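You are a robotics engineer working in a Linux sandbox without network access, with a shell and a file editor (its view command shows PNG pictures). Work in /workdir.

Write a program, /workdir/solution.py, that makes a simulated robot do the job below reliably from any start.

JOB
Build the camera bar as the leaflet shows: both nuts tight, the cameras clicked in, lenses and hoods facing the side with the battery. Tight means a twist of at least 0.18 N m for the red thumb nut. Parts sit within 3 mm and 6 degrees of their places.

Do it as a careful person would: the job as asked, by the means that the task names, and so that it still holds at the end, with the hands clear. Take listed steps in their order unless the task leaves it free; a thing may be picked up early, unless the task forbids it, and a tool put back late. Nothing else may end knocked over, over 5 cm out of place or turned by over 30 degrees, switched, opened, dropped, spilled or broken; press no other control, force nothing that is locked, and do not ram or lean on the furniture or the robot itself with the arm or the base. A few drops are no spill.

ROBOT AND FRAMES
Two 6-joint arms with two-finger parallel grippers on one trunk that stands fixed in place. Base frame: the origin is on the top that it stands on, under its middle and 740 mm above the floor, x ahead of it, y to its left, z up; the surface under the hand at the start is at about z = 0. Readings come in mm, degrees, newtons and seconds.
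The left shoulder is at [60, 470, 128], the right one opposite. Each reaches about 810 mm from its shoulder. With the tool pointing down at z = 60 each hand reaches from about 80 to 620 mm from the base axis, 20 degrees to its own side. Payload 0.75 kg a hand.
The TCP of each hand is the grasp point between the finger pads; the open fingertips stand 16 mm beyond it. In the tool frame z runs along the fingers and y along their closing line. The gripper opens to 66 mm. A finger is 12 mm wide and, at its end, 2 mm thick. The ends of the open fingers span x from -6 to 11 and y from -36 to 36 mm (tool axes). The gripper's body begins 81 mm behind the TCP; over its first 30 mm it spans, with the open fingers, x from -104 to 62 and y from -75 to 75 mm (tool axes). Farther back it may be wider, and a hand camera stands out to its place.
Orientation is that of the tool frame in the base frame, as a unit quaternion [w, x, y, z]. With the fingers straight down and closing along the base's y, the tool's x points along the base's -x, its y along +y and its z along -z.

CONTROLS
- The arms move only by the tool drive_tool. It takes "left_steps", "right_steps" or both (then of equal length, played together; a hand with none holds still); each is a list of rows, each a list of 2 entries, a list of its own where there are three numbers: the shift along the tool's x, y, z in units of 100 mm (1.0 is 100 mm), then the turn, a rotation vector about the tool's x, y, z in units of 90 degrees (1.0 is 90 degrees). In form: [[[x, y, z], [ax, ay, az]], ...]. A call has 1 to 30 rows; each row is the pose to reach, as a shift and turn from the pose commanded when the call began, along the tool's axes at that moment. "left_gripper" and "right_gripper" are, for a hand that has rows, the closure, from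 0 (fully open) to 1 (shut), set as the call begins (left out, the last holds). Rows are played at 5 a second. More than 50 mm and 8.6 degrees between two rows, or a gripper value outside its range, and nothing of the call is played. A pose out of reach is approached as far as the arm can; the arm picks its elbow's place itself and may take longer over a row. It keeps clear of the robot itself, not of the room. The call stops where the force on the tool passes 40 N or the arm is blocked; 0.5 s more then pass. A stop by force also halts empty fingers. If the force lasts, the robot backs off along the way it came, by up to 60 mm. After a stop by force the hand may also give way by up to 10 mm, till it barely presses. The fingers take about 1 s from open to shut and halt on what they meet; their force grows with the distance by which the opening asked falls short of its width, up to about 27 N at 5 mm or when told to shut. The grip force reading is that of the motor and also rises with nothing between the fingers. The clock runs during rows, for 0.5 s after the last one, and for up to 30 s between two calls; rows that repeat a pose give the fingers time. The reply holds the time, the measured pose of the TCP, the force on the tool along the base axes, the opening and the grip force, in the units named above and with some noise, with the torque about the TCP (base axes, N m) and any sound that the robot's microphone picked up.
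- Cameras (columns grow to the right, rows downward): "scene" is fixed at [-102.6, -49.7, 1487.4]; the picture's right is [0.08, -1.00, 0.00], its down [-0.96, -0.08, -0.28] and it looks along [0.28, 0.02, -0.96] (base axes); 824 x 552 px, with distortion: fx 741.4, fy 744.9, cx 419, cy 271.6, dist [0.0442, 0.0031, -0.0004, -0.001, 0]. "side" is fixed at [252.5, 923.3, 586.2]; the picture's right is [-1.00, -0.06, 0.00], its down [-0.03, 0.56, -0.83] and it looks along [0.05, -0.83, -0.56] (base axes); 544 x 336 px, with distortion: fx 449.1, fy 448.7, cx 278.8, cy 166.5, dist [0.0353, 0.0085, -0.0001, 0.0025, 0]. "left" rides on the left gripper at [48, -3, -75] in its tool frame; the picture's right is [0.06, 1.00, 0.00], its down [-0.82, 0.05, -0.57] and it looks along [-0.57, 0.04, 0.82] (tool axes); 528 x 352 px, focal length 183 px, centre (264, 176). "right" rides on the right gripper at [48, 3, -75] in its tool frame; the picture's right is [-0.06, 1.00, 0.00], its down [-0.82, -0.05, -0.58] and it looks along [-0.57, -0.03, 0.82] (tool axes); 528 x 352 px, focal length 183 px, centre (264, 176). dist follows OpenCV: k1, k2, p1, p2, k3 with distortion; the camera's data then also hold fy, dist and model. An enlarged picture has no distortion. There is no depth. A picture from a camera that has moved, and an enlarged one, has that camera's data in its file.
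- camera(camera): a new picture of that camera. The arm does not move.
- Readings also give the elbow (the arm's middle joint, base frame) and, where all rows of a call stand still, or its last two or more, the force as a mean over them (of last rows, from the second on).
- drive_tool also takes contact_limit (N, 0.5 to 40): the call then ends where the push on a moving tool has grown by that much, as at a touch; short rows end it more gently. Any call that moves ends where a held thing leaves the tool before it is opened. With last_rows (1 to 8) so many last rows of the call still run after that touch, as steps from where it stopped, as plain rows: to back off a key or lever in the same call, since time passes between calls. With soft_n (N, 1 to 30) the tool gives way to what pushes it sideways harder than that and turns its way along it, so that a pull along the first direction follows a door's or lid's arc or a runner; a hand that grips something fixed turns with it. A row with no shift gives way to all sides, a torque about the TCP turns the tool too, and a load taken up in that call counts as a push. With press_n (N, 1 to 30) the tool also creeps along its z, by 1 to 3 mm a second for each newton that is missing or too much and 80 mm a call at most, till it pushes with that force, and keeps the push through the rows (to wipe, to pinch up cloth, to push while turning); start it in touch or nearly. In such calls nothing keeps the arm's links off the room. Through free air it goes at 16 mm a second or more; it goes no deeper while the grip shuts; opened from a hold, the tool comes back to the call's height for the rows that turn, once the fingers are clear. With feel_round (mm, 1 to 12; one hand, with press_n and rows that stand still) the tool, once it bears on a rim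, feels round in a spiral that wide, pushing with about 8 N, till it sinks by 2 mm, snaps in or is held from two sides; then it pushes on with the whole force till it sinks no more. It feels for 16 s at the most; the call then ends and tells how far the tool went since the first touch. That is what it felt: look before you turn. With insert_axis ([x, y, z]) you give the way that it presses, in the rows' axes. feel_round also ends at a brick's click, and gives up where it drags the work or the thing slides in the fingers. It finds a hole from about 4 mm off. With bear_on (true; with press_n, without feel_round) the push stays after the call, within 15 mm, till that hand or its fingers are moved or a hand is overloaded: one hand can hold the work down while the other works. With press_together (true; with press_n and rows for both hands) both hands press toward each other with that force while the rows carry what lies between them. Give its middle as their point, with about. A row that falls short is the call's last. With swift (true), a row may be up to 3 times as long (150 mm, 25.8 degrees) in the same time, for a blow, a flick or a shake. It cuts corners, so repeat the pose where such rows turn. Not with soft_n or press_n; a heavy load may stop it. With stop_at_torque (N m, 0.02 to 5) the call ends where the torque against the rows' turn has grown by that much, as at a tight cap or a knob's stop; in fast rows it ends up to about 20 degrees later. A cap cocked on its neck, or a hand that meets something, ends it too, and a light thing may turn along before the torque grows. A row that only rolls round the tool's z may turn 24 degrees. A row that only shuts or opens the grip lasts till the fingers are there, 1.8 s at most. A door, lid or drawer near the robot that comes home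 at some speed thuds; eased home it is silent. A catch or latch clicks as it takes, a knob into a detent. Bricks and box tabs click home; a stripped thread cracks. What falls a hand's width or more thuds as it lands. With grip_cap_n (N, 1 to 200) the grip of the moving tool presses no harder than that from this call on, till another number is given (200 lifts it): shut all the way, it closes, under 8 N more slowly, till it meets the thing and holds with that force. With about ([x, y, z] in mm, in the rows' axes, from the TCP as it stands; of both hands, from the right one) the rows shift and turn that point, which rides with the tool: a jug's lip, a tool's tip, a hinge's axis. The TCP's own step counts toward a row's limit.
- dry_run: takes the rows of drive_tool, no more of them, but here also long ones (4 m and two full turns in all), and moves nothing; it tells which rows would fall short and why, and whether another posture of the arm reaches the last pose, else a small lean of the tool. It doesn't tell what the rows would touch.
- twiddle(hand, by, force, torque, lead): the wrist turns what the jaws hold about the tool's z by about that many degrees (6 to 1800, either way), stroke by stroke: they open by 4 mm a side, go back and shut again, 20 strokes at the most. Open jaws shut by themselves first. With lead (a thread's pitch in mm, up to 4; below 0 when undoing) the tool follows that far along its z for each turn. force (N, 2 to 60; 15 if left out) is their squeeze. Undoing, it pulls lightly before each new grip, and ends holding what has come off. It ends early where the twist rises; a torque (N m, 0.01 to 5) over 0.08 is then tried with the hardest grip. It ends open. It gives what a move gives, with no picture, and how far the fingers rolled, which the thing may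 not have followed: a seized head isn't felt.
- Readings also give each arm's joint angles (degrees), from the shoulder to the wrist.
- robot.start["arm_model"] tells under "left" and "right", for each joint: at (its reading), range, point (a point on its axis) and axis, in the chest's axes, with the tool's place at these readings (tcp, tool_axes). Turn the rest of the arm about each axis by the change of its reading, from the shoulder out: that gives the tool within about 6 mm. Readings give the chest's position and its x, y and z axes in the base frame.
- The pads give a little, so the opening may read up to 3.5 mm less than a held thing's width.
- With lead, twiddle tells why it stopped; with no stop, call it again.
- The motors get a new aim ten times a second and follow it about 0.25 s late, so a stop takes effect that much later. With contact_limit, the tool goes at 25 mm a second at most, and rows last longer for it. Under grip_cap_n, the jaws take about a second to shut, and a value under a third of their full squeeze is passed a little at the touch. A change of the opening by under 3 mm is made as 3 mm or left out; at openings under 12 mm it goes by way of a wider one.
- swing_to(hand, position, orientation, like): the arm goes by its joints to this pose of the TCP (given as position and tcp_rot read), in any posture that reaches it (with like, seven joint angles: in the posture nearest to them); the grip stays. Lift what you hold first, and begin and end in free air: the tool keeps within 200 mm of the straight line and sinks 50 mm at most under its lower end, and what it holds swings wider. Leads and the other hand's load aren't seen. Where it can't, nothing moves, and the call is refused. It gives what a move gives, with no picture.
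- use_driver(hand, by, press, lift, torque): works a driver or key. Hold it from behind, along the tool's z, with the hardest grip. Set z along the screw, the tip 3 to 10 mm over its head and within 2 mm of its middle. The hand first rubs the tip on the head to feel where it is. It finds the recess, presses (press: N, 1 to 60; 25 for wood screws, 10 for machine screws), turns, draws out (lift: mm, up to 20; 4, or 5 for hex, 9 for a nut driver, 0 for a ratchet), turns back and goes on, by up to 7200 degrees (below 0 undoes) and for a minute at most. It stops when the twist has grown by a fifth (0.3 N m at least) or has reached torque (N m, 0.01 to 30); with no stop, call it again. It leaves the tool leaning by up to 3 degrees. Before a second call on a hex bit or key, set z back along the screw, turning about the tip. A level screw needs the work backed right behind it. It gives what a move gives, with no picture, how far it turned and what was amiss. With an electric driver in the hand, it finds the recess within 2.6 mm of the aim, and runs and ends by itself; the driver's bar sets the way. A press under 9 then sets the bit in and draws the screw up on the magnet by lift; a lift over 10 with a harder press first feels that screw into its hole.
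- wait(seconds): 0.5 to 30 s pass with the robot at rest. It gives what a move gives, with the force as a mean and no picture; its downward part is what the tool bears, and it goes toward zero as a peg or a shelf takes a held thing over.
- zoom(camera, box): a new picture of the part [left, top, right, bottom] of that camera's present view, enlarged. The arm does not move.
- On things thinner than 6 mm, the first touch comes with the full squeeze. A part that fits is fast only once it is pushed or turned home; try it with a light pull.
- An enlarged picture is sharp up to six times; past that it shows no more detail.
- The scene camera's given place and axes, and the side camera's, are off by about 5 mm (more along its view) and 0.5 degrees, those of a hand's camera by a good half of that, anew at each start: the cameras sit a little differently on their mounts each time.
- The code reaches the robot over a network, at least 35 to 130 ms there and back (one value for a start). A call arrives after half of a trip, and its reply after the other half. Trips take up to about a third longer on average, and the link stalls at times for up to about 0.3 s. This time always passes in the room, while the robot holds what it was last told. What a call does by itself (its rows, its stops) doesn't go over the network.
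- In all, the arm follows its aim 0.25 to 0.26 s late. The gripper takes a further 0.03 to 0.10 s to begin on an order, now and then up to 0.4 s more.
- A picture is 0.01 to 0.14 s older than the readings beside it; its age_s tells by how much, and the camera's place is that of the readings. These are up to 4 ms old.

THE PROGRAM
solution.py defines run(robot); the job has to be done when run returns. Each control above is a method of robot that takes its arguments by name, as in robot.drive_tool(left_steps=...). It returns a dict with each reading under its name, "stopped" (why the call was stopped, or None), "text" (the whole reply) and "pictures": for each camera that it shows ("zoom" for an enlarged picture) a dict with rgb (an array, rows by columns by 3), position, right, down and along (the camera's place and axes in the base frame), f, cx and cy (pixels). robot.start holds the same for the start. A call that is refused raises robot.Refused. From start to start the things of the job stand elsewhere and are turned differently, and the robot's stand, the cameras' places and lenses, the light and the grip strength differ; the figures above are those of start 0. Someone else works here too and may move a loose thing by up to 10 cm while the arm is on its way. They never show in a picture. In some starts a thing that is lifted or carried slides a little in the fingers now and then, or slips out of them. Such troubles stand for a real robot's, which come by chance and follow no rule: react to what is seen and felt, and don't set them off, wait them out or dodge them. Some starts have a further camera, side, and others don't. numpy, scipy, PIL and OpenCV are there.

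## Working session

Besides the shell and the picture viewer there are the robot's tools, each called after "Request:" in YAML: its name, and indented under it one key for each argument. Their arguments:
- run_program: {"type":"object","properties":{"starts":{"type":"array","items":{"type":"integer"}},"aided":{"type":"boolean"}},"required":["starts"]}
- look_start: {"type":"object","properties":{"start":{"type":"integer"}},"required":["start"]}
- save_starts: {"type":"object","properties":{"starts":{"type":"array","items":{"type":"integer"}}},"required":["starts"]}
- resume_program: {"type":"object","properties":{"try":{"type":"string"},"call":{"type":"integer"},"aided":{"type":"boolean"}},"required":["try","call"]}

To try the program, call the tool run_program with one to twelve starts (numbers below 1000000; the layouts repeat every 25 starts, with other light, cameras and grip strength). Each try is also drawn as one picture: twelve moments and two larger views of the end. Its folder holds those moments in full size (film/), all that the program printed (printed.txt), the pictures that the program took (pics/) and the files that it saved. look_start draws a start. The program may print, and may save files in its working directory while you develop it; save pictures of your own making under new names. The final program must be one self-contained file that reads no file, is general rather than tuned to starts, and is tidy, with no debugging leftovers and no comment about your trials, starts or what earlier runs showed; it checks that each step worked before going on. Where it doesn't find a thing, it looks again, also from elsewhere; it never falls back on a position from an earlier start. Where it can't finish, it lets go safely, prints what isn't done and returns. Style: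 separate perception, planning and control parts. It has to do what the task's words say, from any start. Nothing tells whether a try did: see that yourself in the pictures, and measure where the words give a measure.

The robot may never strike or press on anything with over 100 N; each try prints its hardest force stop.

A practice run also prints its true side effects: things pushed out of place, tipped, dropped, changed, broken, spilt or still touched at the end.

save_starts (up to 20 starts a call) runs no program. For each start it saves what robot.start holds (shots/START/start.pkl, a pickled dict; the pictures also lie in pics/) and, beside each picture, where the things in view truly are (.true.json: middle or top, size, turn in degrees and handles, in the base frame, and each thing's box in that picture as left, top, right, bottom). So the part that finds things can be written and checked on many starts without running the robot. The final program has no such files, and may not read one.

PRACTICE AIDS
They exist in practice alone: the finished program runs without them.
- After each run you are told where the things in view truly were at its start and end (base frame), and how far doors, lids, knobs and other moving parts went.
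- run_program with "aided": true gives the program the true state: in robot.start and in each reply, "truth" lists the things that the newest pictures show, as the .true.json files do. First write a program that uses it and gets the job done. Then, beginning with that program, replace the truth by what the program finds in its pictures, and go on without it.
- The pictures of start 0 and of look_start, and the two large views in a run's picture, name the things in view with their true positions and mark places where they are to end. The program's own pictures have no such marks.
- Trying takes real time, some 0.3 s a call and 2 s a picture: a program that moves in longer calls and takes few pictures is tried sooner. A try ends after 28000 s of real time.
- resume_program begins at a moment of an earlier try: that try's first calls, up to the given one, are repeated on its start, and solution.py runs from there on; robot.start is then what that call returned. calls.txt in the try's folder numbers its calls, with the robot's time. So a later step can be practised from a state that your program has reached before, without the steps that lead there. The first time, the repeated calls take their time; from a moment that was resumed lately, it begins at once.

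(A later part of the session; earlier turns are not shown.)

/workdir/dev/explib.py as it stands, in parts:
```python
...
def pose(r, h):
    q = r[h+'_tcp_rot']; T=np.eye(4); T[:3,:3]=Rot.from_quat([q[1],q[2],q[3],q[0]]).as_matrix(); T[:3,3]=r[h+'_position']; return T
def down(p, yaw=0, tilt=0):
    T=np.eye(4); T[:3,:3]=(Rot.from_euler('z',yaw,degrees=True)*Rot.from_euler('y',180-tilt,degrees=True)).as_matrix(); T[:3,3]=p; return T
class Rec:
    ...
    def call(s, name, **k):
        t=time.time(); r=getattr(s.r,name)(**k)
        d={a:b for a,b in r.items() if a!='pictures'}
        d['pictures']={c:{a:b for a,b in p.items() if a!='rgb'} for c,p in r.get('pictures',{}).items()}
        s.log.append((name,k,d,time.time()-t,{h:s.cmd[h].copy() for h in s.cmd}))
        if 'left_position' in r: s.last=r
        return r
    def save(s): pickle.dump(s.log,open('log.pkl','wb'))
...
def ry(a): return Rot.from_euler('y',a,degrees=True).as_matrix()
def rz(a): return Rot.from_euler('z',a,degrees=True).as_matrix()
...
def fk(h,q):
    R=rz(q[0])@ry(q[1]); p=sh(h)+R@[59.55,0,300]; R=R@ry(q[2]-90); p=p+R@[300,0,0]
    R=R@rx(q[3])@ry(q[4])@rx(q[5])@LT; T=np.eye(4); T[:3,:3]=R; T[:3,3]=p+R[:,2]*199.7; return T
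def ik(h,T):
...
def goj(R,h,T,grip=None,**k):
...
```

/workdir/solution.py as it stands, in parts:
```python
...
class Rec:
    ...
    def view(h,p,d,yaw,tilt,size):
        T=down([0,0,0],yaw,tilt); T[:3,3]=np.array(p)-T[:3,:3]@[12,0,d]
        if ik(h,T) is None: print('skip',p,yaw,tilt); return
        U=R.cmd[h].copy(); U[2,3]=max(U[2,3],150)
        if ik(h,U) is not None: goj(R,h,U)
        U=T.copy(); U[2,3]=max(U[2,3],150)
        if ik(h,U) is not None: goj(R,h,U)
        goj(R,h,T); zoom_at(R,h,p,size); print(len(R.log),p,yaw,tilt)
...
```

```bash
cd /workdir; cat > dev/mont.py <<'EOF'
import cv2, numpy as np, sys, glob
def mont(files,out,cols=3,size=(528,352),gamma=1.0):
    L=[]
    for f in files:
        im=cv2.imread(f) if isinstance(f,str) else f
        im=cv2.resize(im,size,interpolation=cv2.INTER_AREA)
        if gamma!=1: im=(255*(im/255.)**gamma).astype(np.uint8)
        if isinstance(f,str): cv2.putText(im,f.split('/')[-1][:-4],(3,12),0,0.45,(0,255,255),1)
        L.append(im)
    while len(L)%cols: L.append(np.zeros_like(L[0]))
    cv2.imwrite(out,np.vstack([np.hstack(L[i:i+cols]) for i in range(0,len(L),cols)]))
if __name__=='__main__':
    mont(sys.argv[3:],'/workdir/pics/v.png',int(sys.argv[1]),gamma=float(sys.argv[2]))
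EOF
Z=(runs/005_start0/pics/*zoom.png); python3 dev/mont.py 3 0.6 ${Z[@]:0:9}; mv pics/v.png pics/v1.png;  python3 dev/mont.py 3 0.6 ${Z[@]:9:10}
```

```text
(no output)
```

View /workdir/pics/v1.png

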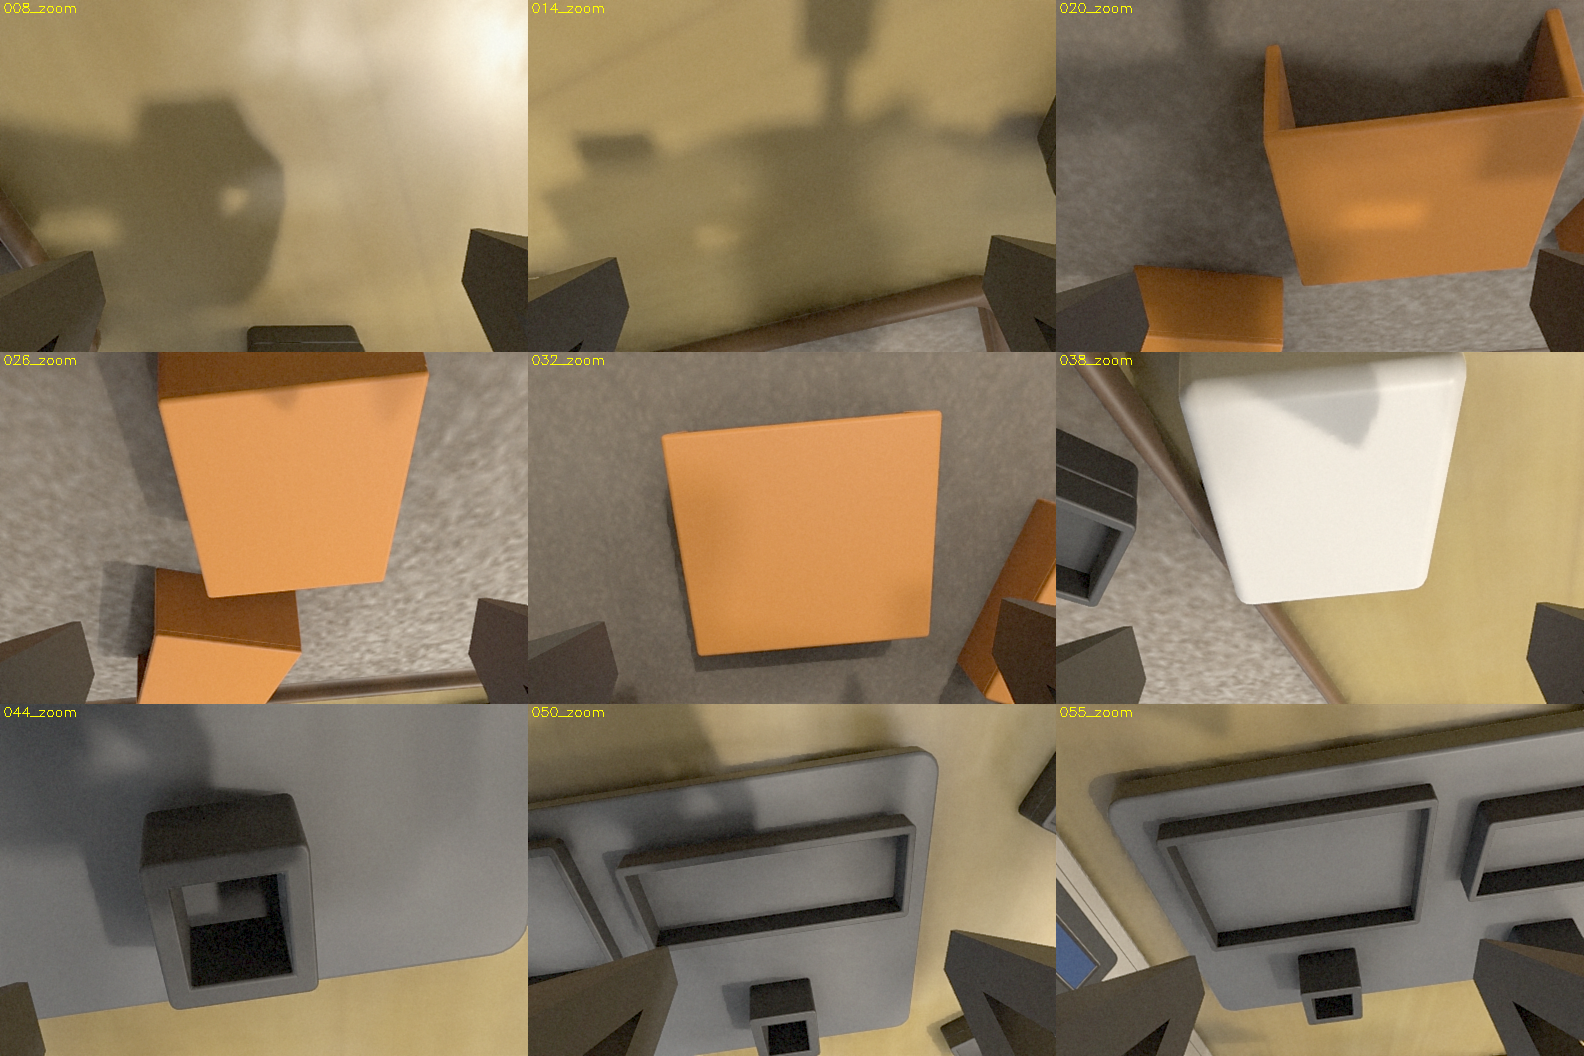

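View /workdir/pics/v.png

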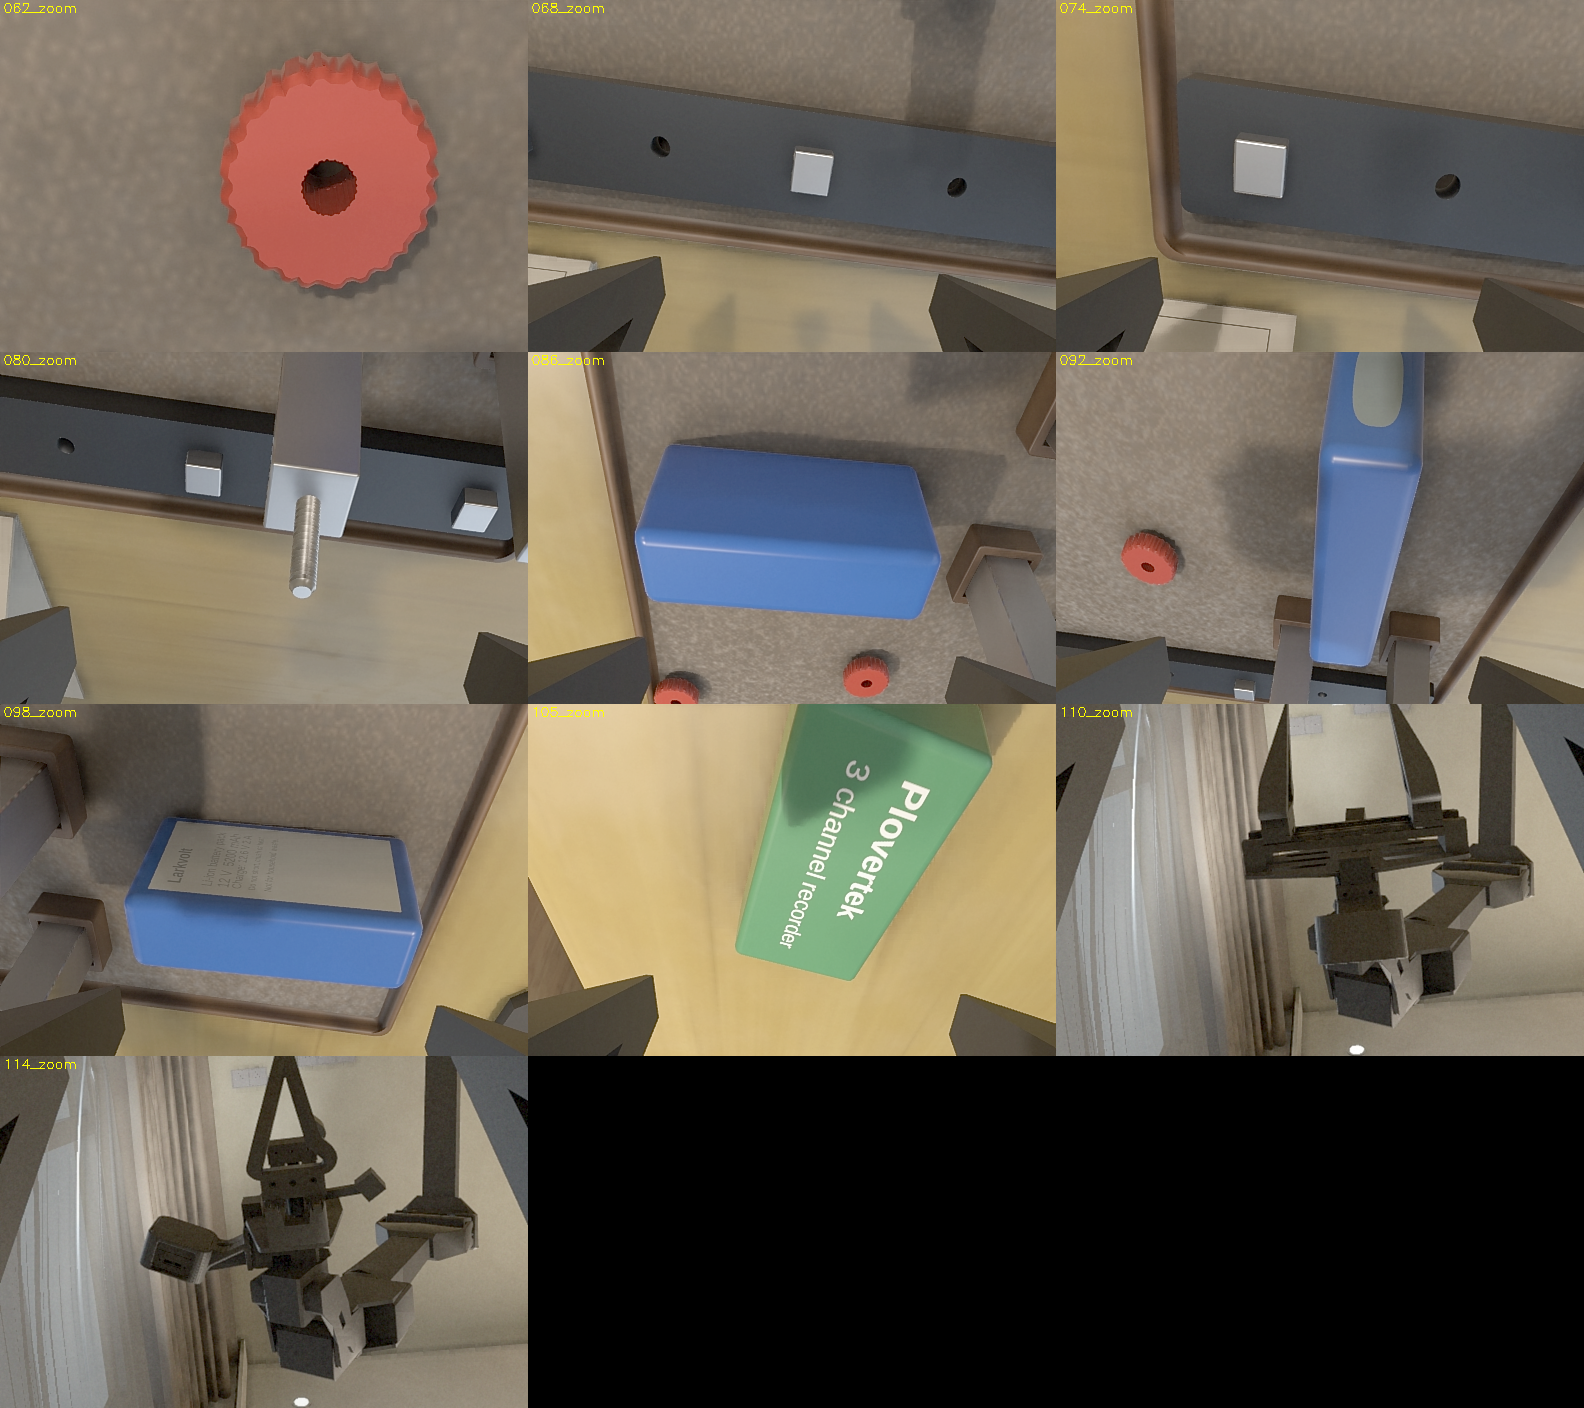

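```bash
mkdir -p /workdir/src; cd /workdir; cat > src/a_geometry.py <<'EOF'
"""Builds the camera bar with two arms.

Lengths are in mm, angles in degrees unless a name says otherwise, poses are 4 x 4 matrices.
The file has five parts: geometry, perception, planning, control and the job itself.
"""
import itertools

import cv2
import numpy as np
from scipy.spatial import ConvexHull
from scipy.spatial.transform import Rotation

HANDS = ("left", "right")
X, Y, Z = np.eye(3)


class Failure(Exception):
    """A step that could not be done."""


# ======================================================================================
# GEOMETRY: poses
# ======================================================================================

def unit(v):
    v = np.asarray(v, float)
    return v / np.maximum(np.linalg.norm(v, axis=-1, keepdims=True), 1e-12)


def shift(x=0.0, y=0.0, z=0.0):
    pose = np.eye(4)
    pose[:3, 3] = x, y, z
    return pose


def turn(axis, degrees):
    """A turn about the x (0), y (1) or z (2) axis."""
    c, s = np.cos(np.radians(degrees)), np.sin(np.radians(degrees))
    i, j = (axis + 1) % 3, (axis + 2) % 3
    pose = np.eye(4)
    pose[i, i], pose[i, j], pose[j, i], pose[j, j] = c, -s, s, c
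    return pose


def frame(rotation, position):
    pose = np.eye(4)
    pose[:3, :3], pose[:3, 3] = rotation, position
    return pose


def inverse(pose):
    return frame(pose[:3, :3].T, -pose[:3, :3].T @ pose[:3, 3])


def apply(pose, points):
    return np.asarray(points, float) @ pose[:3, :3].T + pose[:3, 3]


def rotation_vector(matrix):
    return np.degrees(Rotation.from_matrix(matrix[:3, :3]).as_rotvec())


def nudged(pose, twist):
    """The pose shifted by twist[:3] and turned about its origin by twist[3:], in its parent's axes."""
    spin = cv2.Rodrigues(np.radians(np.asarray(twist[3:], float)))[0]
    return frame(spin @ pose[:3, :3], pose[:3, 3] + twist[:3])


def twist_between(a, b):
    """The twist for which nudged(a, twist) is b."""
    return np.r_[b[:3, 3] - a[:3, 3], rotation_vector(b[:3, :3] @ a[:3, :3].T)]


def gap_between(a, b):
    """Distance and angle between two poses."""
    twist = twist_between(a, b)
    return np.linalg.norm(twist[:3]), np.linalg.norm(twist[3:])


def yaw_of(pose):
    return np.degrees(np.arctan2(pose[1, 0], pose[0, 0]))


def tilt_between(a, b):
    """The angle between two directions."""
    return np.degrees(np.arccos(np.clip(unit(a) @ unit(b), -1.0, 1.0)))


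# ======================================================================================
# GEOMETRY: shapes
# ======================================================================================

class Shape:
    """A rigid thing: convex solids, which hide and obstruct, and the edges that a picture shows.

    An edge runs from a to b between the faces with the outward normals n1 and n2. A rounded edge
    is given by the axis of its rounding and the radius; one without normals is a rod.
    """

    def __init__(self):
        self.solids, self.corners, self._edges, self._table = [], [], [], None

    def solid(self, points):
        points = np.asarray(points, float)
        planes = ConvexHull(points).equations
        self.solids.append(planes[np.unique(planes.round(4), axis=0, return_index=True)[1]])
        self.corners.append(points)
        return self

    def edge(self, a, b, n1, n2, radius=0.0, weight=1.0):
        self._edges.append(np.r_[a, b, n1, n2, radius, weight])
        return self

    def block(self, low, high):
        return self.solid(list(itertools.product(*zip(low, high))))

    def outline(self, low, high, radius=0.0, corner=0.0, inward=False, top=1.0, sides=1.0, bottom=0.5):
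        """The edges of a box, or of a box-shaped hole; corner is the radius of its upright edges."""
        low, high = np.array(low, float), np.array(high, float)
        sign = -1.0 if inward else 1.0
        corner = max(corner, radius)
        for axis in range(3):
            i, j = [k for k in range(3) if k != axis]
            for si, sj in itertools.product((-1, 1), repeat=2):
                weight = sides if axis == 2 else top if sj > 0 else bottom
                if not weight:
                    continue
                rounding = corner if axis == 2 else radius
                a, b = low.copy(), high.copy()
                a[axis] += radius if axis == 2 else corner
                b[axis] -= radius if axis == 2 else corner
                a[i] = b[i] = (high[i] if si > 0 else low[i]) - sign * si * rounding
                a[j] = b[j] = (high[j] if sj > 0 else low[j]) - (sign if axis == 2 else 1) * sj * rounding
                n2 = np.eye(3)[j] * (sign * sj if axis == 2 else 1 if inward else sj)
                self.edge(a, b, np.eye(3)[i] * sign * si, n2, rounding, weight)
        return self

    def box(self, low, high, radius=0.0, corner=0.0, **weights):
        inset = 0.3 * np.array([max(corner, radius), max(corner, radius), radius])
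        self.block(np.add(low, inset), np.subtract(high, inset))
        return self.outline(low, high, radius, corner, **weights)

    def fence(self, middle, inner, outer, z0, z1, radius=0.0, corner=0.0, bottom=0.5):
        """Four walls round an opening; inner and outer are their half sizes."""
        (x, y), (a, b), (c, d) = middle, inner, outer
        c0, d0 = c - 0.3 * corner, d - 0.3 * corner
        for s in (-1, 1):
            self.block((x + s * a, y - d0, z0), (x + s * c0, y + d0, z1))
            self.block((x - c0, y + s * b, z0), (x + c0, y + s * d0, z1))
        self.outline((x - c, y - d, z0), (x + c, y + d, z1), radius, corner, bottom=bottom)
        return self.outline((x - a, y - b, z0), (x + a, y + b, z1), inward=True, sides=0, bottom=0.5)

    def ring(self, middle, radius, normal=Z, inward=False, weight=1.0, count=12):
        normal = np.asarray(normal, float)
        u = unit(np.cross(normal, X if abs(normal[0]) < 0.9 else Y))
        v = np.cross(normal, u)
        half = radius * np.pi / count * 0.8
        for angle in np.arange(count) * 2 * np.pi / count:
            out = np.cos(angle) * u + np.sin(angle) * v
            along, point = np.cross(normal, out) * half, middle + radius * out
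            self.edge(point - along, point + along, -out if inward else out, normal, 0.0, weight)
        return self

    def rod(self, x, y, radius, z0, z1, weight=1.0):
        angles = np.arange(8) * np.pi / 4
        self.solid([(x + 0.97 * radius * np.cos(a), y + 0.97 * radius * np.sin(a), z)
                    for a in angles for z in (z0, z1)])
        return self.edge((x, y, z0), (x, y, z1), (0, 0, 0), (0, 0, 0), radius, weight)

    @property
    def edges(self):
        if self._table is None:
            self._table = np.array(self._edges).reshape(-1, 14)
        return self._table

    @property
    def points(self):
        return np.vstack(self.corners)

    def hides(self, eye, points):
        """Which of the points cannot be seen from the eye; both are in the shape's frame."""
        hidden = np.zeros(len(points), bool)
        rays = points - eye
        for planes in self.solids:
            start = planes[:, :3] @ eye + planes[:, 3]
            slope = rays @ planes[:, :3].T
            slope[np.abs(slope) < 1e-9] = 1e-9
            reach = -start / slope
            enter = np.where(slope < 0, reach, 0.0).max(axis=1)
            leave = np.where(slope > 0, reach, 1.0).min(axis=1)
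            hidden |= np.maximum(enter, 0.0) < np.minimum(leave, 1.0)
        return hidden

    def distance(self, points):
        """A lower bound of each point's distance from the shape, below zero inside."""
        return np.min([(points @ p[:, :3].T + p[:, 3]).max(axis=1) for p in self.solids], axis=0)

EOF
cat > src/c_vision.py <<'EOF'

# ======================================================================================
# PERCEPTION: pictures and the edges in them
# ======================================================================================

class View:
    """One picture without distortion, with the camera's pose as it is read and as it is believed."""

    def __init__(self, picture):
        rgb = np.ascontiguousarray(picture["rgb"])
        self.focal = np.array([picture["f"], picture.get("fy", picture["f"])], float)
        self.centre = np.array([picture["cx"], picture["cy"]], float) - 0.5
        if np.any(picture.get("dist", 0)):
            matrix = np.array([[self.focal[0], 0, self.centre[0]], [0, self.focal[1], self.centre[1]], [0, 0, 1]])
            rgb = cv2.undistort(rgb, matrix, np.array(picture["dist"], float))
        self.rgb = rgb
        self.image = cv2.GaussianBlur(rgb.astype(np.float32), (0, 0), 0.6)
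        self.size = np.array(rgb.shape[1::-1])
        axes = np.column_stack([picture["right"], picture["down"], picture["along"]])
        self.read = frame(Rotation.from_matrix(axes).as_matrix(), picture["position"])
        self.pose = self.read
        self.blockers = []

    def project(self, points):
        local = apply(inverse(self.pose), points)
        depth = np.maximum(local[..., 2:], 1e-3)
        return local[..., :2] / depth * self.focal + self.centre, local[..., 2]

    def inside(self, pixels, margin=0):
        return np.all((pixels >= margin) & (pixels <= self.size - 1 - margin), axis=-1)

    def rays(self, pixels):
        flat = (np.asarray(pixels, float) - self.centre) / self.focal
        return np.concatenate([flat, np.ones_like(flat[..., :1])], axis=-1) @ self.pose[:3, :3].T

    def on_level(self, pixels, z):
        """Where the pixels' rays meet the level z."""
        rays, eye = self.rays(pixels), self.pose[:3, 3]
        return eye + rays * ((z - eye[2]) / rays[..., 2:])

    def hidden(self, points, others):
        """Which points are behind one of the (shape, pose) pairs or behind the view's own blockers."""
        hidden = np.zeros(len(points), bool)
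        for shape, pose in itertools.chain(others, self.blockers):
            back = inverse(pose)
            hidden |= shape.hides(apply(back, self.pose[:3, 3]), apply(back, points))
        return hidden

    def sample(self, pixels, image=None):
        pixels = np.asarray(pixels, np.float32)
        flat = pixels.reshape(-1, 2)
        padded = np.resize(flat, (-(-len(flat) // 1024) * 1024, 2)).reshape(-1, 1024, 2)
        image = self.image if image is None else image
        values = cv2.remap(image, padded, None, cv2.INTER_LINEAR, borderMode=cv2.BORDER_REPLICATE)
        return values.reshape((-1,) + image.shape[2:])[:len(flat)].reshape(pixels.shape[:-1] + image.shape[2:])


class Contour:
    """Short pieces of the edges that a view shows of a shape at a pose."""

    def __init__(self, view, shape, pose, others=(), spacing=11.0):
        table = shape.edges
        ends = [view.project(apply(pose, table[:, k:k + 3])) for k in (0, 3)]
        near = np.maximum(np.minimum(ends[0][1], ends[1][1]), 25.0)
        length = np.linalg.norm(table[:, 3:6] - table[:, :3], axis=1)
        span = np.minimum(np.linalg.norm(ends[1][0] - ends[0][0], axis=1), 2 * length * view.focal[0] / near)
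        counts = np.clip(np.round(span / spacing), 1, 80).astype(int)
        index = np.repeat(np.arange(len(table)), counts)
        share = (np.concatenate([np.arange(n) for n in counts]) + 0.5) / counts[index]
        self.index, self.share = index, share
        eye = apply(inverse(pose), view.pose[:3, 3])
        points, outward, weight = self.locate(table, eye)
        step = (table[index, 3:6] - table[index, :3]) / counts[index, None] * 0.4
        pixels, depth = view.project(apply(pose, points))
        keep = (weight > 0) & (depth > 20) & view.inside(pixels, 3)
        for offset in (-1, 1):
            probe = (points + 0.35 * outward + offset * step)[keep]
            keep[keep] = ~(shape.hides(eye, probe) | view.hidden(apply(pose, probe), others))
        half = (view.project(apply(pose, points + step))[0] - view.project(apply(pose, points - step))[0]) / 2
        size = np.linalg.norm(half, axis=1)
        keep &= size > 0.3
        self.index, self.share, self.points = index[keep], share[keep], points[keep]
        self.pixels, self.half = pixels[keep], half[keep]
        self.normal = unit(self.half[:, ::-1] * (1, -1))
        self.weight = weight[keep] * np.minimum(size[keep] / (0.4 * spacing), 1.0)
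        self.offsets = self.strengths = None

    def locate(self, table, eye):
        """The pieces' middles as the eye sees them, the way out of the shape there, and their weights."""
        row = table[self.index]
        along = unit(row[:, 3:6] - row[:, :3])
        axis = row[:, :3] + self.share[:, None] * (row[:, 3:6] - row[:, :3])
        n1, n2, radius = row[:, 6:9], row[:, 9:12], row[:, 12]
        sight = eye - axis
        rod = ~n1.any(axis=1)
        seen1, seen2 = (n1 * sight).sum(1) > radius, (n2 * sight).sum(1) > radius
        across = sight - along * (sight * along).sum(1, keepdims=True)
        side = unit(np.cross(along, across))
        side *= np.where(rod, np.where(np.arange(len(row)) % 2, 1, -1), np.sign((side * (n1 + n2)).sum(1)))[:, None]
        lean = np.clip(radius / np.maximum(np.linalg.norm(across, axis=1), 1e-6), 0, 0.9)[:, None]
        tangent = side * np.sqrt(1 - lean ** 2) + unit(across) * lean
        crease = (seen1 & seen2) | ((radius == 0) & ~rod)
        outward = np.where(crease[:, None], unit(n1 + n2), tangent)
        weight = row[:, 13] * (rod | seen1 | seen2) / np.where(crease, 1 + radius ** 2, 1)
        return axis + radius[:, None] * outward, outward, weight

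    def search(self, view, reach, keep=3):
        """Finds the few strongest steps of colour across each piece, within reach pixels."""
        steps = np.arange(-reach - 1.5, reach + 1.6, 0.75)
        lines = self.pixels[:, None] + np.linspace(-1, 1, 5)[:, None] * self.half[:, None]
        profile = view.sample(lines[:, :, None] + steps[:, None] * self.normal[:, None, None]).mean(axis=1)
        change = profile[:, 2:] - profile[:, :-2]
        grey = change.mean(axis=2, keepdims=True)
        slope = np.sqrt(grey[..., 0] ** 2 + 1.5 * ((change - grey) ** 2).sum(axis=2))
        before, here, after = slope[:, :-2], slope[:, 1:-1], slope[:, 2:]
        where = steps[2:-2] + 0.75 * 0.5 * (before - after) / np.minimum(before - 2 * here + after, -1e-6)
        contrast = here / (np.sqrt(profile[:, 2:-2].mean(axis=2) + 10.0) * 0.9)
        strength = np.where((here > before) & (here >= after), contrast ** 2 / (1 + contrast ** 2), 0.0)
        best = np.argsort(-strength, axis=1)[:, :keep]
        self.strengths = np.take_along_axis(strength, best, 1)
        self.offsets = np.where(self.strengths > 0, np.take_along_axis(where, best, 1), 1e3)
        return self

    def match(self, view, pose, blur):
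        """How far each piece lies from its step in pixels, and how sure that match is (0 to 1)."""
        moved = ((view.project(apply(pose, self.points))[0] - self.pixels) * self.normal).sum(1)
        apart = self.offsets - moved[:, None]
        odds = self.strengths * np.exp(-0.5 * (apart / blur) ** 2)
        total = odds.sum(1)
        return (odds * apart).sum(1) / (total + 1e-12), total / (total + 0.12)

    def rows(self, view, pose, pivot):
        """How the pieces move across their edges, in pixels, with a twist of the shape about the pivot."""
        world = apply(pose, self.points)
        local = apply(inverse(view.pose), world)
        scaled = self.normal * view.focal / local[:, 2:]
        gradient = np.column_stack([scaled, -(scaled * local[:, :2]).sum(1) / local[:, 2]]) @ view.pose[:3, :3].T
        return np.hstack([gradient, np.radians(np.cross(world - pivot, gradient))])

EOF
cat > dev/util.py <<'EOF'
import json, pickle, glob, sys, os
import numpy as np, cv2
np.set_printoptions(precision=2,suppress=True,linewidth=170)
def loadsrc(*names):
    g={}
    for f in sorted(glob.glob('/workdir/src/*.py')):
        if not names or os.path.basename(f)[0] in names: exec(compile(open(f).read(),f,'exec'),g)
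    return g
def pic(path):
    d=json.load(open(path[:-4]+'.json')); d['rgb']=cv2.imread(path)[:,:,::-1].copy(); return d
def overlay(view,contours,scale=2,gamma=0.6,cols=((0,255,0),(255,0,255),(0,255,255),(255,128,0))):
    im=cv2.resize((255*(view.rgb[:,:,::-1]/255.)**gamma).astype(np.uint8),None,fx=scale,fy=scale,interpolation=cv2.INTER_CUBIC)
    for k,c in enumerate(contours):
        for p,h in zip(c.pixels,c.half):
            a=((p-h*0.6+0.5)*scale-0.5)*16; b=((p+h*0.6+0.5)*scale-0.5)*16
            cv2.line(im,tuple(int(x) for x in a),tuple(int(x) for x in b),cols[k%len(cols)],1,cv2.LINE_AA,4)
    return im
EOF
cat > dev/e3.py <<'EOF'
def run(robot):
    R=Rec(robot)
    foot=[t for t in robot.start['truth'] if t['name']=='camera bar foot'][0]
    c=np.array(foot['centre']); rng=np.random.default_rng(1)
    for h in ('left','right'):
        goj(R,h,down([250,400*(1 if h=='left' else -1),260],0))
    p=robot.start['pictures']['scene']; d=c-p['position']; z=d@p['along']; u=p['cx']+p['f']*(d@p['right'])/z; v=p['cy']+p['f']*(d@p['down'])/z
    w=p['f']*480/z
    R.call('zoom',camera='scene',box=[int(u-w/2),int(v-w/3),int(u+w/2),int(v+w/3)])
    for h in ('left','right'):
        n=0
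        while n<45:
            T=np.eye(4); az=rng.uniform(0,360); tl=rng.uniform(0,65)
            T[:3,:3]=rz(az)@ry(180-tl)@rz(rng.uniform(0,360))
            T[:3,3]=c+[rng.uniform(-70,70),rng.uniform(-70,70),0]-T[:3,:3]@[rng.uniform(0,60),0,rng.uniform(130,330)]
            q=ik(h,T)
            if q is None or T[2,3]<(190 if T[1,3]>180 else 130) or T[0,3]>390 or T[0,3]<130 or abs(q[3])>80 or q[4]<20: continue
            q0=ik(h,R.cmd[h]); P=[fk(h,q0+(q-q0)*s) for s in np.linspace(0,1,20)]
            if min(p[2,3]-(180 if p[1,3]>200 else 115) for p in P)<0 or max(p[0,3] for p in P)>400 or min(p[0,3] for p in P)<120: continue
            goj(R,h,T); R.call('wait',seconds=0.5); R.call('camera',camera=h); n+=1
        goj(R,h,down([250,400*(1 if h=='left' else -1),260],0))
    R.save()
EOF
cat dev/explib.py dev/e3.py > solution.py
```

```text
(no output)
```

Request:
run_program:
  starts: [0,3,10]
  aided: true

```text
start 0: the program ran to its end; ended at 597 s after 335 calls; force stops 0; side effects: none; picture: runs/006_start0/film.png
truly, at the start (base frame, mm): camera bar foot middle [366.0, -39.0, 20.0], turned 3.0 degrees; upright middle [390.0, 415.0, 67.0], turned -90.0 degrees; upright middle [390.0, 350.0, 67.0], turned -90.0 degrees; camera rail middle [462.0, 315.0, 15.0], turned -90.0 degrees; camera cradle middle [155.0, -170.0, 10.0], turned -108.0 degrees; sun hood middle [443.0, -368.0, 18.0], turned 163.0 degrees; camera cradle middle [178.0, 39.0, 10.0], turned 30.0 degrees; sun hood middle [365.0, -295.0, 18.0], turned -90.0 degrees; camera cradle middle [261.0, -346.0, 14.0], turned -54.0 degrees; sun hood middle [397.0, -213.0, 18.0], turned 68.0 degrees; bar battery middle [294.0, 369.0, 36.0], turned -87.0 degrees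; green recorder middle [54.0, 295.0, 14.0], turned -101.0 degrees; red thumb nut middle [352.0, 271.0, 12.0], turned 79.0 degrees; red thumb nut middle [240.0, 237.0, 12.0], turned -105.0 degrees; bar camera middle [580.0, -296.0, 14.0], turned -4.0 degrees; bar camera middle [187.0, -322.0, 14.0], turned 164.0 degrees
truly, at the end (base frame, mm): camera bar foot middle [366.0, -39.0, 20.0], turned 3.0 degrees; upright middle [390.0, 415.0, 67.0], turned -90.0 degrees; upright middle [390.0, 350.0, 67.0], turned -90.0 degrees; camera rail middle [462.0, 315.0, 15.0], turned -90.0 degrees; camera cradle middle [155.0, -170.0, 10.0], turned -108.0 degrees; sun hood middle [443.0, -368.0, 18.0], turned 163.0 degrees; camera cradle middle [178.0, 39.0, 10.0], turned 30.0 degrees; sun hood middle [365.0, -295.0, 18.0], turned -90.0 degrees; camera cradle middle [261.0, -346.0, 14.0], turned -54.0 degrees; sun hood middle [397.0, -213.0, 18.0], turned 68.0 degrees; bar battery middle [294.0, 369.0, 36.0], turned -87.0 degrees; green recorder middle [54.0, 295.0, 14.0], turned -101.0 degrees; red thumb nut middle [352.0, 271.0, 12.0], turned 79.0 degrees; red thumb nut middle [240.0, 237.0, 12.0], turned -105.0 degrees; bar camera middle [580.0, -296.0, 14.0], turned -4.0 degrees; bar camera middle [187.0, -322.0, 14.0], turned 164.0 degrees
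STOP stopped in row 9 (right hand): the arm was blocked (upper arm on something outside); the commanded pose is now the measured one

start 3: the program ran to its end; ended at 583 s after 332 calls; force stops 0; side effects: none; picture: runs/006_start3/film.png
truly, at the start (base frame, mm): camera bar foot middle [316.0, -76.0, 20.0], turned -172.0 degrees; upright middle [390.0, 365.0, 67.0], turned -90.0 degrees; upright middle [390.0, 300.0, 67.0], turned -90.0 degrees; camera rail middle [462.0, 265.0, 15.0], turned -90.0 degrees; camera cradle middle [126.0, 46.0, 10.0], turned -82.0 degrees; sun hood middle [163.0, -299.0, 14.0], turned 107.0 degrees; camera cradle middle [435.0, -457.0, 14.0], turned -168.0 degrees; sun hood middle [365.0, -345.0, 18.0], turned -90.0 degrees; camera cradle middle [73.0, -250.0, 10.0], turned -146.0 degrees; sun hood middle [271.0, -358.0, 18.0], turned 166.0 degrees; bar battery middle [287.0, 370.0, 36.0], turned -106.0 degrees; green recorder middle [256.0, 204.0, 18.0], turned -92.0 degrees; red thumb nut middle [355.0, 213.0, 12.0], turned -161.0 degrees; red thumb nut middle [214.0, 452.0, 8.0], turned -39.0 degrees; bar camera middle [560.0, -419.0, 14.0], turned -134.0 degrees; bar camera middle [454.0, -309.0, 18.0], turned -21.0 degrees
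truly, at the end (base frame, mm): camera bar foot middle [316.0, -76.0, 20.0], turned -172.0 degrees; upright middle [390.0, 365.0, 67.0], turned -90.0 degrees; upright middle [390.0, 300.0, 67.0], turned -90.0 degrees; camera rail middle [462.0, 265.0, 15.0], turned -90.0 degrees; camera cradle middle [126.0, 46.0, 10.0], turned -82.0 degrees; sun hood middle [163.0, -299.0, 14.0], turned 107.0 degrees; camera cradle middle [435.0, -457.0, 14.0], turned -168.0 degrees; sun hood middle [365.0, -345.0, 18.0], turned -90.0 degrees; camera cradle middle [73.0, -250.0, 10.0], turned -146.0 degrees; sun hood middle [271.0, -358.0, 18.0], turned 166.0 degrees; bar battery middle [287.0, 370.0, 36.0], turned -106.0 degrees; green recorder middle [256.0, 204.0, 18.0], turned -92.0 degrees; red thumb nut middle [355.0, 213.0, 12.0], turned -161.0 degrees; red thumb nut middle [214.0, 452.0, 8.0], turned -39.0 degrees; bar camera middle [560.0, -419.0, 14.0], turned -134.0 degrees; bar camera middle [454.0, -309.0, 18.0], turned -21.0 degrees

start 10: the program ran to its end; ended at 573 s after 326 calls; force stops 0; side effects: none; picture: runs/006_start10/film.png
truly, at the start (base frame, mm): camera bar foot middle [313.0, -44.0, 20.0], turned -89.0 degrees; upright middle [390.0, 365.0, 67.0], turned -90.0 degrees; upright middle [390.0, 300.0, 67.0], turned -90.0 degrees; camera rail middle [462.0, 265.0, 15.0], turned -90.0 degrees; camera cradle middle [448.0, -158.0, 10.0], turned 16.0 degrees; sun hood middle [147.0, -34.0, 14.0], turned -58.0 degrees; camera cradle middle [534.0, -422.0, 10.0], turned 28.0 degrees; sun hood middle [365.0, -345.0, 18.0], turned -90.0 degrees; camera cradle middle [50.0, -163.0, 10.0], turned -118.0 degrees; sun hood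 middle [273.0, -306.0, 18.0], turned -51.0 degrees; bar battery middle [596.0, 244.0, 32.0], turned 171.0 degrees; green recorder middle [308.0, 205.0, 18.0], turned 157.0 degrees; red thumb nut middle [319.0, 312.0, 12.0], turned 21.0 degrees; red thumb nut middle [457.0, 4.0, 8.0], turned 40.0 degrees; bar camera middle [388.0, -241.0, 18.0], turned -102.0 degrees; bar camera middle [455.0, -383.0, 18.0], turned 114.0 degrees
truly, at the end (base frame, mm): camera bar foot middle [313.0, -44.0, 20.0], turned -89.0 degrees; upright middle [390.0, 365.0, 67.0], turned -90.0 degrees; upright middle [390.0, 300.0, 67.0], turned -90.0 degrees; camera rail middle [462.0, 265.0, 15.0], turned -90.0 degrees; camera cradle middle [448.0, -158.0, 10.0], turned 16.0 degrees; sun hood middle [147.0, -34.0, 14.0], turned -58.0 degrees; camera cradle middle [534.0, -422.0, 10.0], turned 28.0 degrees; sun hood middle [365.0, -345.0, 18.0], turned -90.0 degrees; camera cradle middle [50.0, -163.0, 10.0], turned -118.0 degrees; sun hood middle [273.0, -306.0, 18.0], turned -51.0 degrees; bar battery middle [596.0, 244.0, 32.0], turned 171.0 degrees; green recorder middle [308.0, 205.0, 18.0], turned 157.0 degrees; red thumb nut middle [319.0, 312.0, 12.0], turned 21.0 degrees; red thumb nut middle [457.0, 4.0, 8.0], turned 40.0 degrees; bar camera middle [388.0, -241.0, 18.0], turned -102.0 degrees; bar camera middle [455.0, -383.0, 18.0], turned 114.0 degrees
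```

```bash
cd /workdir; cat > dev/parts0.py <<'EOF'
def foot_shape(p):
    s=Shape()
    s.box((-125,-66,0),(125,66,p['t']),radius=p['r'],corner=p['c'])
    for x in(-p['sx'],p['sx']): s.fence((x,p['sy']),(p['si'],)*2,(p['so'],)*2,p['t'],p['sz'],radius=p['sr'],corner=p['sc'])
    s.fence((p['bx'],p['by']),(p['ba'],p['bb']),(p['ba']+p['w'],p['bb']+p['w']),p['t'],p['bz'],radius=p['pr'],corner=p['pc'])
    s.fence((p['rx'],p['ry']),(p['ra'],p['rb']),(p['ra']+p['w'],p['rb']+p['w']),p['t'],p['rz'],radius=p['pr'],corner=p['pc'])
    return s
FP=dict(t=14,r=1.0,c=9,sx=55,sy=37,si=10.4,so=15.3,sz=40,sr=0.7,sc=1.5,bx=-56,by=-30,ba=50.5,bb=14.5,w=3,bz=26,pr=0.4,pc=1,rx=62,ry=-28,ra=45.5,rb=25.5,rz=24)
def fitpose(view,shape,pose,sig=(30,30,30,8,8,8),reaches=(10,6,3,2),others=()):
    p0=pose
    for reach in reaches:
        c=Contour(view,shape,pose,others).search(view,reach)
        if len(c.points)<6: return pose,0,c,None
        for blur in (reach*.6,reach*.45,reach*.35,reach*.3):
            e,w=c.match(view,pose,blur); J=c.rows(view,pose,pose[:3,3]); W=w*c.weight/max(blur,0.5)**2
            P=np.diag(1/np.array(sig,float)**2); H=J.T@(J*W[:,None])+P
            pose=nudged(pose,np.linalg.solve(H,J.T@(W*e)-P@twist_between(p0,pose)))
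    c=Contour(view,shape,pose,others).search(view,2); e,w=c.match(view,pose,0.7)
    return pose,(w*c.weight).sum()/max(c.weight.sum(),1e-9),c,H
def fitdims(make,params,free,views,poses,others=None,reaches=(6,4,3,2,2),sig=3.0,blur=0.3):
    """joint fit of dims and one pose per view"""
    params=dict(params); p0=dict(params); poses=list(poses)
    for reach in reaches:
        sh=make(params); alt=[make({**params,k:params[k]+0.01}).edges for k in free]
        n=len(free); H=np.eye(n)/sig**2; g=np.array([(p0[k]-params[k])/sig**2 for k in free]); keep=[]
        for i,v in enumerate(views):
            c=Contour(v,sh,poses[i],others[i] if others else ()).search(v,reach); b=max(0.6,reach*blur)
            e,w=c.match(v,poses[i],b); J=c.rows(v,poses[i],poses[i][:3,3]); W=w*c.weight/b**2
            eye=apply(inverse(poses[i]),v.pose[:3,3])
            D=np.column_stack([(((c.locate(t,eye)[0]-c.points)/0.01)@poses[i][:3,:3].T*J[:,:3]).sum(1) for t in alt])
            A=J.T@(J*W[:,None])+np.eye(6)*1e-2; B=J.T@(D*W[:,None]); a=J.T@(W*e); Ai=np.linalg.inv(A)
            H+=D.T@(D*W[:,None])-B.T@Ai@B; g+=D.T@(W*e)-B.T@Ai@a; keep.append((Ai,B,a))
        d=np.linalg.solve(H,g)
        for k,x in zip(free,d): params[k]+=x
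        poses=[nudged(P,Ai@(a-B@d)) for P,(Ai,B,a) in zip(poses,keep)]
    return params,poses,dict(zip(free,np.sqrt(np.diag(np.linalg.inv(H)))))
EOF
cat > dev/t1.py <<'EOF'
from util import *
g=loadsrc(); globals().update(g); exec(open('/workdir/dev/parts0.py').read())
log=pickle.load(open('/workdir/runs/006_start0/log.pkl','rb'))
for l in log:
    if l[2].get('stopped'): print(l[2]['right_joint angles'],l[2]['right_elbow'])
ims=[];V=[];P=[]
for r,(x,y,a) in (('006_start0',(366,-39,3)),('006_start3',(316,-76,-172)),('006_start10',(313,-44,-89))):
    v=View(pic(glob.glob(f'/workdir/runs/{r}/pics/*zoom.png')[0])); T=shift(x,y,0)@turn(2,a)
    best=max((fitpose(v,foot_shape(FP),nudged(T,np.array([dx,dy,0,0,0,0])),sig=(30,30,5,.5,.5,3)) for dx in(-16,-8,0,8,16) for dy in (-16,-8,0,8,16)),key=lambda t:t[1])
    print(twist_between(T,best[0]),best[1]); V.append(v);P.append(best[0])
p,P,sd=fitdims(foot_shape,FP,'t sx sy si so sz bx by ba bb w bz rx ry ra rb rz'.split(),V,P,reaches=(8,6,4,3,3,2,2))
print({k:(round(p[k],1),round(sd[k],2)) for k in sd})
cv2.imwrite('/workdir/pics/v.png',np.hstack([overlay(v,[Contour(v,foot_shape(p),T)],1)[:,130:700] for v,T in zip(V,P)]))
EOF
cd dev; python3 t1.py
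```

```text
[56.5, -22.7, 0.0, 124.5, 4.6, 43.2, -48.3] [26.0, -521.1, 428.1]
[ 6.62 -7.66 -8.99  0.2  -2.63 -0.07] 0.7223118434286141
[-0.94 -4.8  -2.32 -1.45  0.6  -0.05] 0.7624794487048714
[ 1.32 -5.01 -9.34 -1.57 -0.05 -0.88] 0.7631273568406503
{'t': (np.float64(12.8), np.float64(0.34)), 'sx': (np.float64(55.9), np.float64(0.05)), 'sy': (np.float64(35.8), np.float64(0.08)), 'si': (np.float64(10.7), np.float64(0.04)), 'so': (np.float64(15.4), np.float64(0.04)), 'sz': (np.float64(39.0), np.float64(0.4)), 'bx': (np.float64(-57.3), np.float64(0.07)), 'by': (np.float64(-30.2), np.float64(0.06)), 'ba': (np.float64(51.1), np.float64(0.06)), 'bb': (np.float64(15.1), np.float64(0.03)), 'w': (np.float64(2.6), np.float64(0.03)), 'bz': (np.float64(26.4), np.float64(0.38)), 'rx': (np.float64(61.2), np.float64(0.06)), 'ry': (np.float64(-27.9), np.float64(0.05)), 'ra': (np.float64(45.4), np.float64(0.05)), 'rb': (np.float64(25.9), np.float64(0.03)), 'rz': (np.float64(21.3), np.float64(0.36))}
```

View /workdir/pics/v.png

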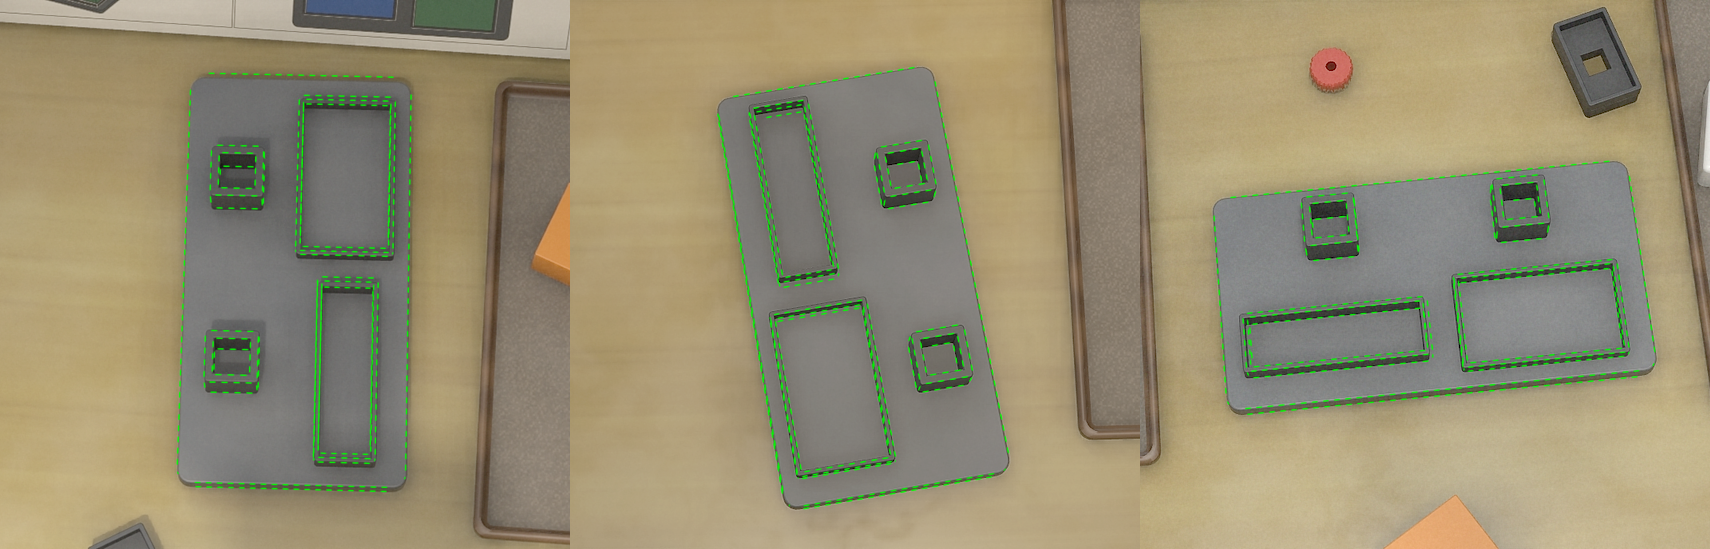

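```bash
cd /workdir/dev; cat > t2.py <<'EOF'
from util import *
g=loadsrc(); globals().update(g)
from mont import mont
L=[]
for i in range(12):
    s=pickle.load(open(f'/workdir/shots/{i}/start.pkl','rb')); v=View(s['pictures']['scene'])
    xs=np.arange(900,-200,-3.); ys=np.arange(850,-800,-3.)
    P=np.stack(np.broadcast_arrays(xs[:,None],ys[None],0.),-1); px,_=v.project(P)
    im=v.sample(px)*v.inside(px)[...,None]; im=np.ascontiguousarray((255*(im/255)**0.7).astype(np.uint8)[:,:,::-1])
    for y in(-600,0,600): cv2.line(im,(int((850-y)/3),0),(int((850-y)/3),999),(255,255,0),1)
    for x in(0,500,700): cv2.line(im,(0,int((900-x)/3)),(999,int((900-x)/3)),(255,255,0),1)
    L.append(im)
mont(L,'/workdir/pics/v.png',3,(550,367))
EOF
python3 t2.py
```

```text
(no output)
```

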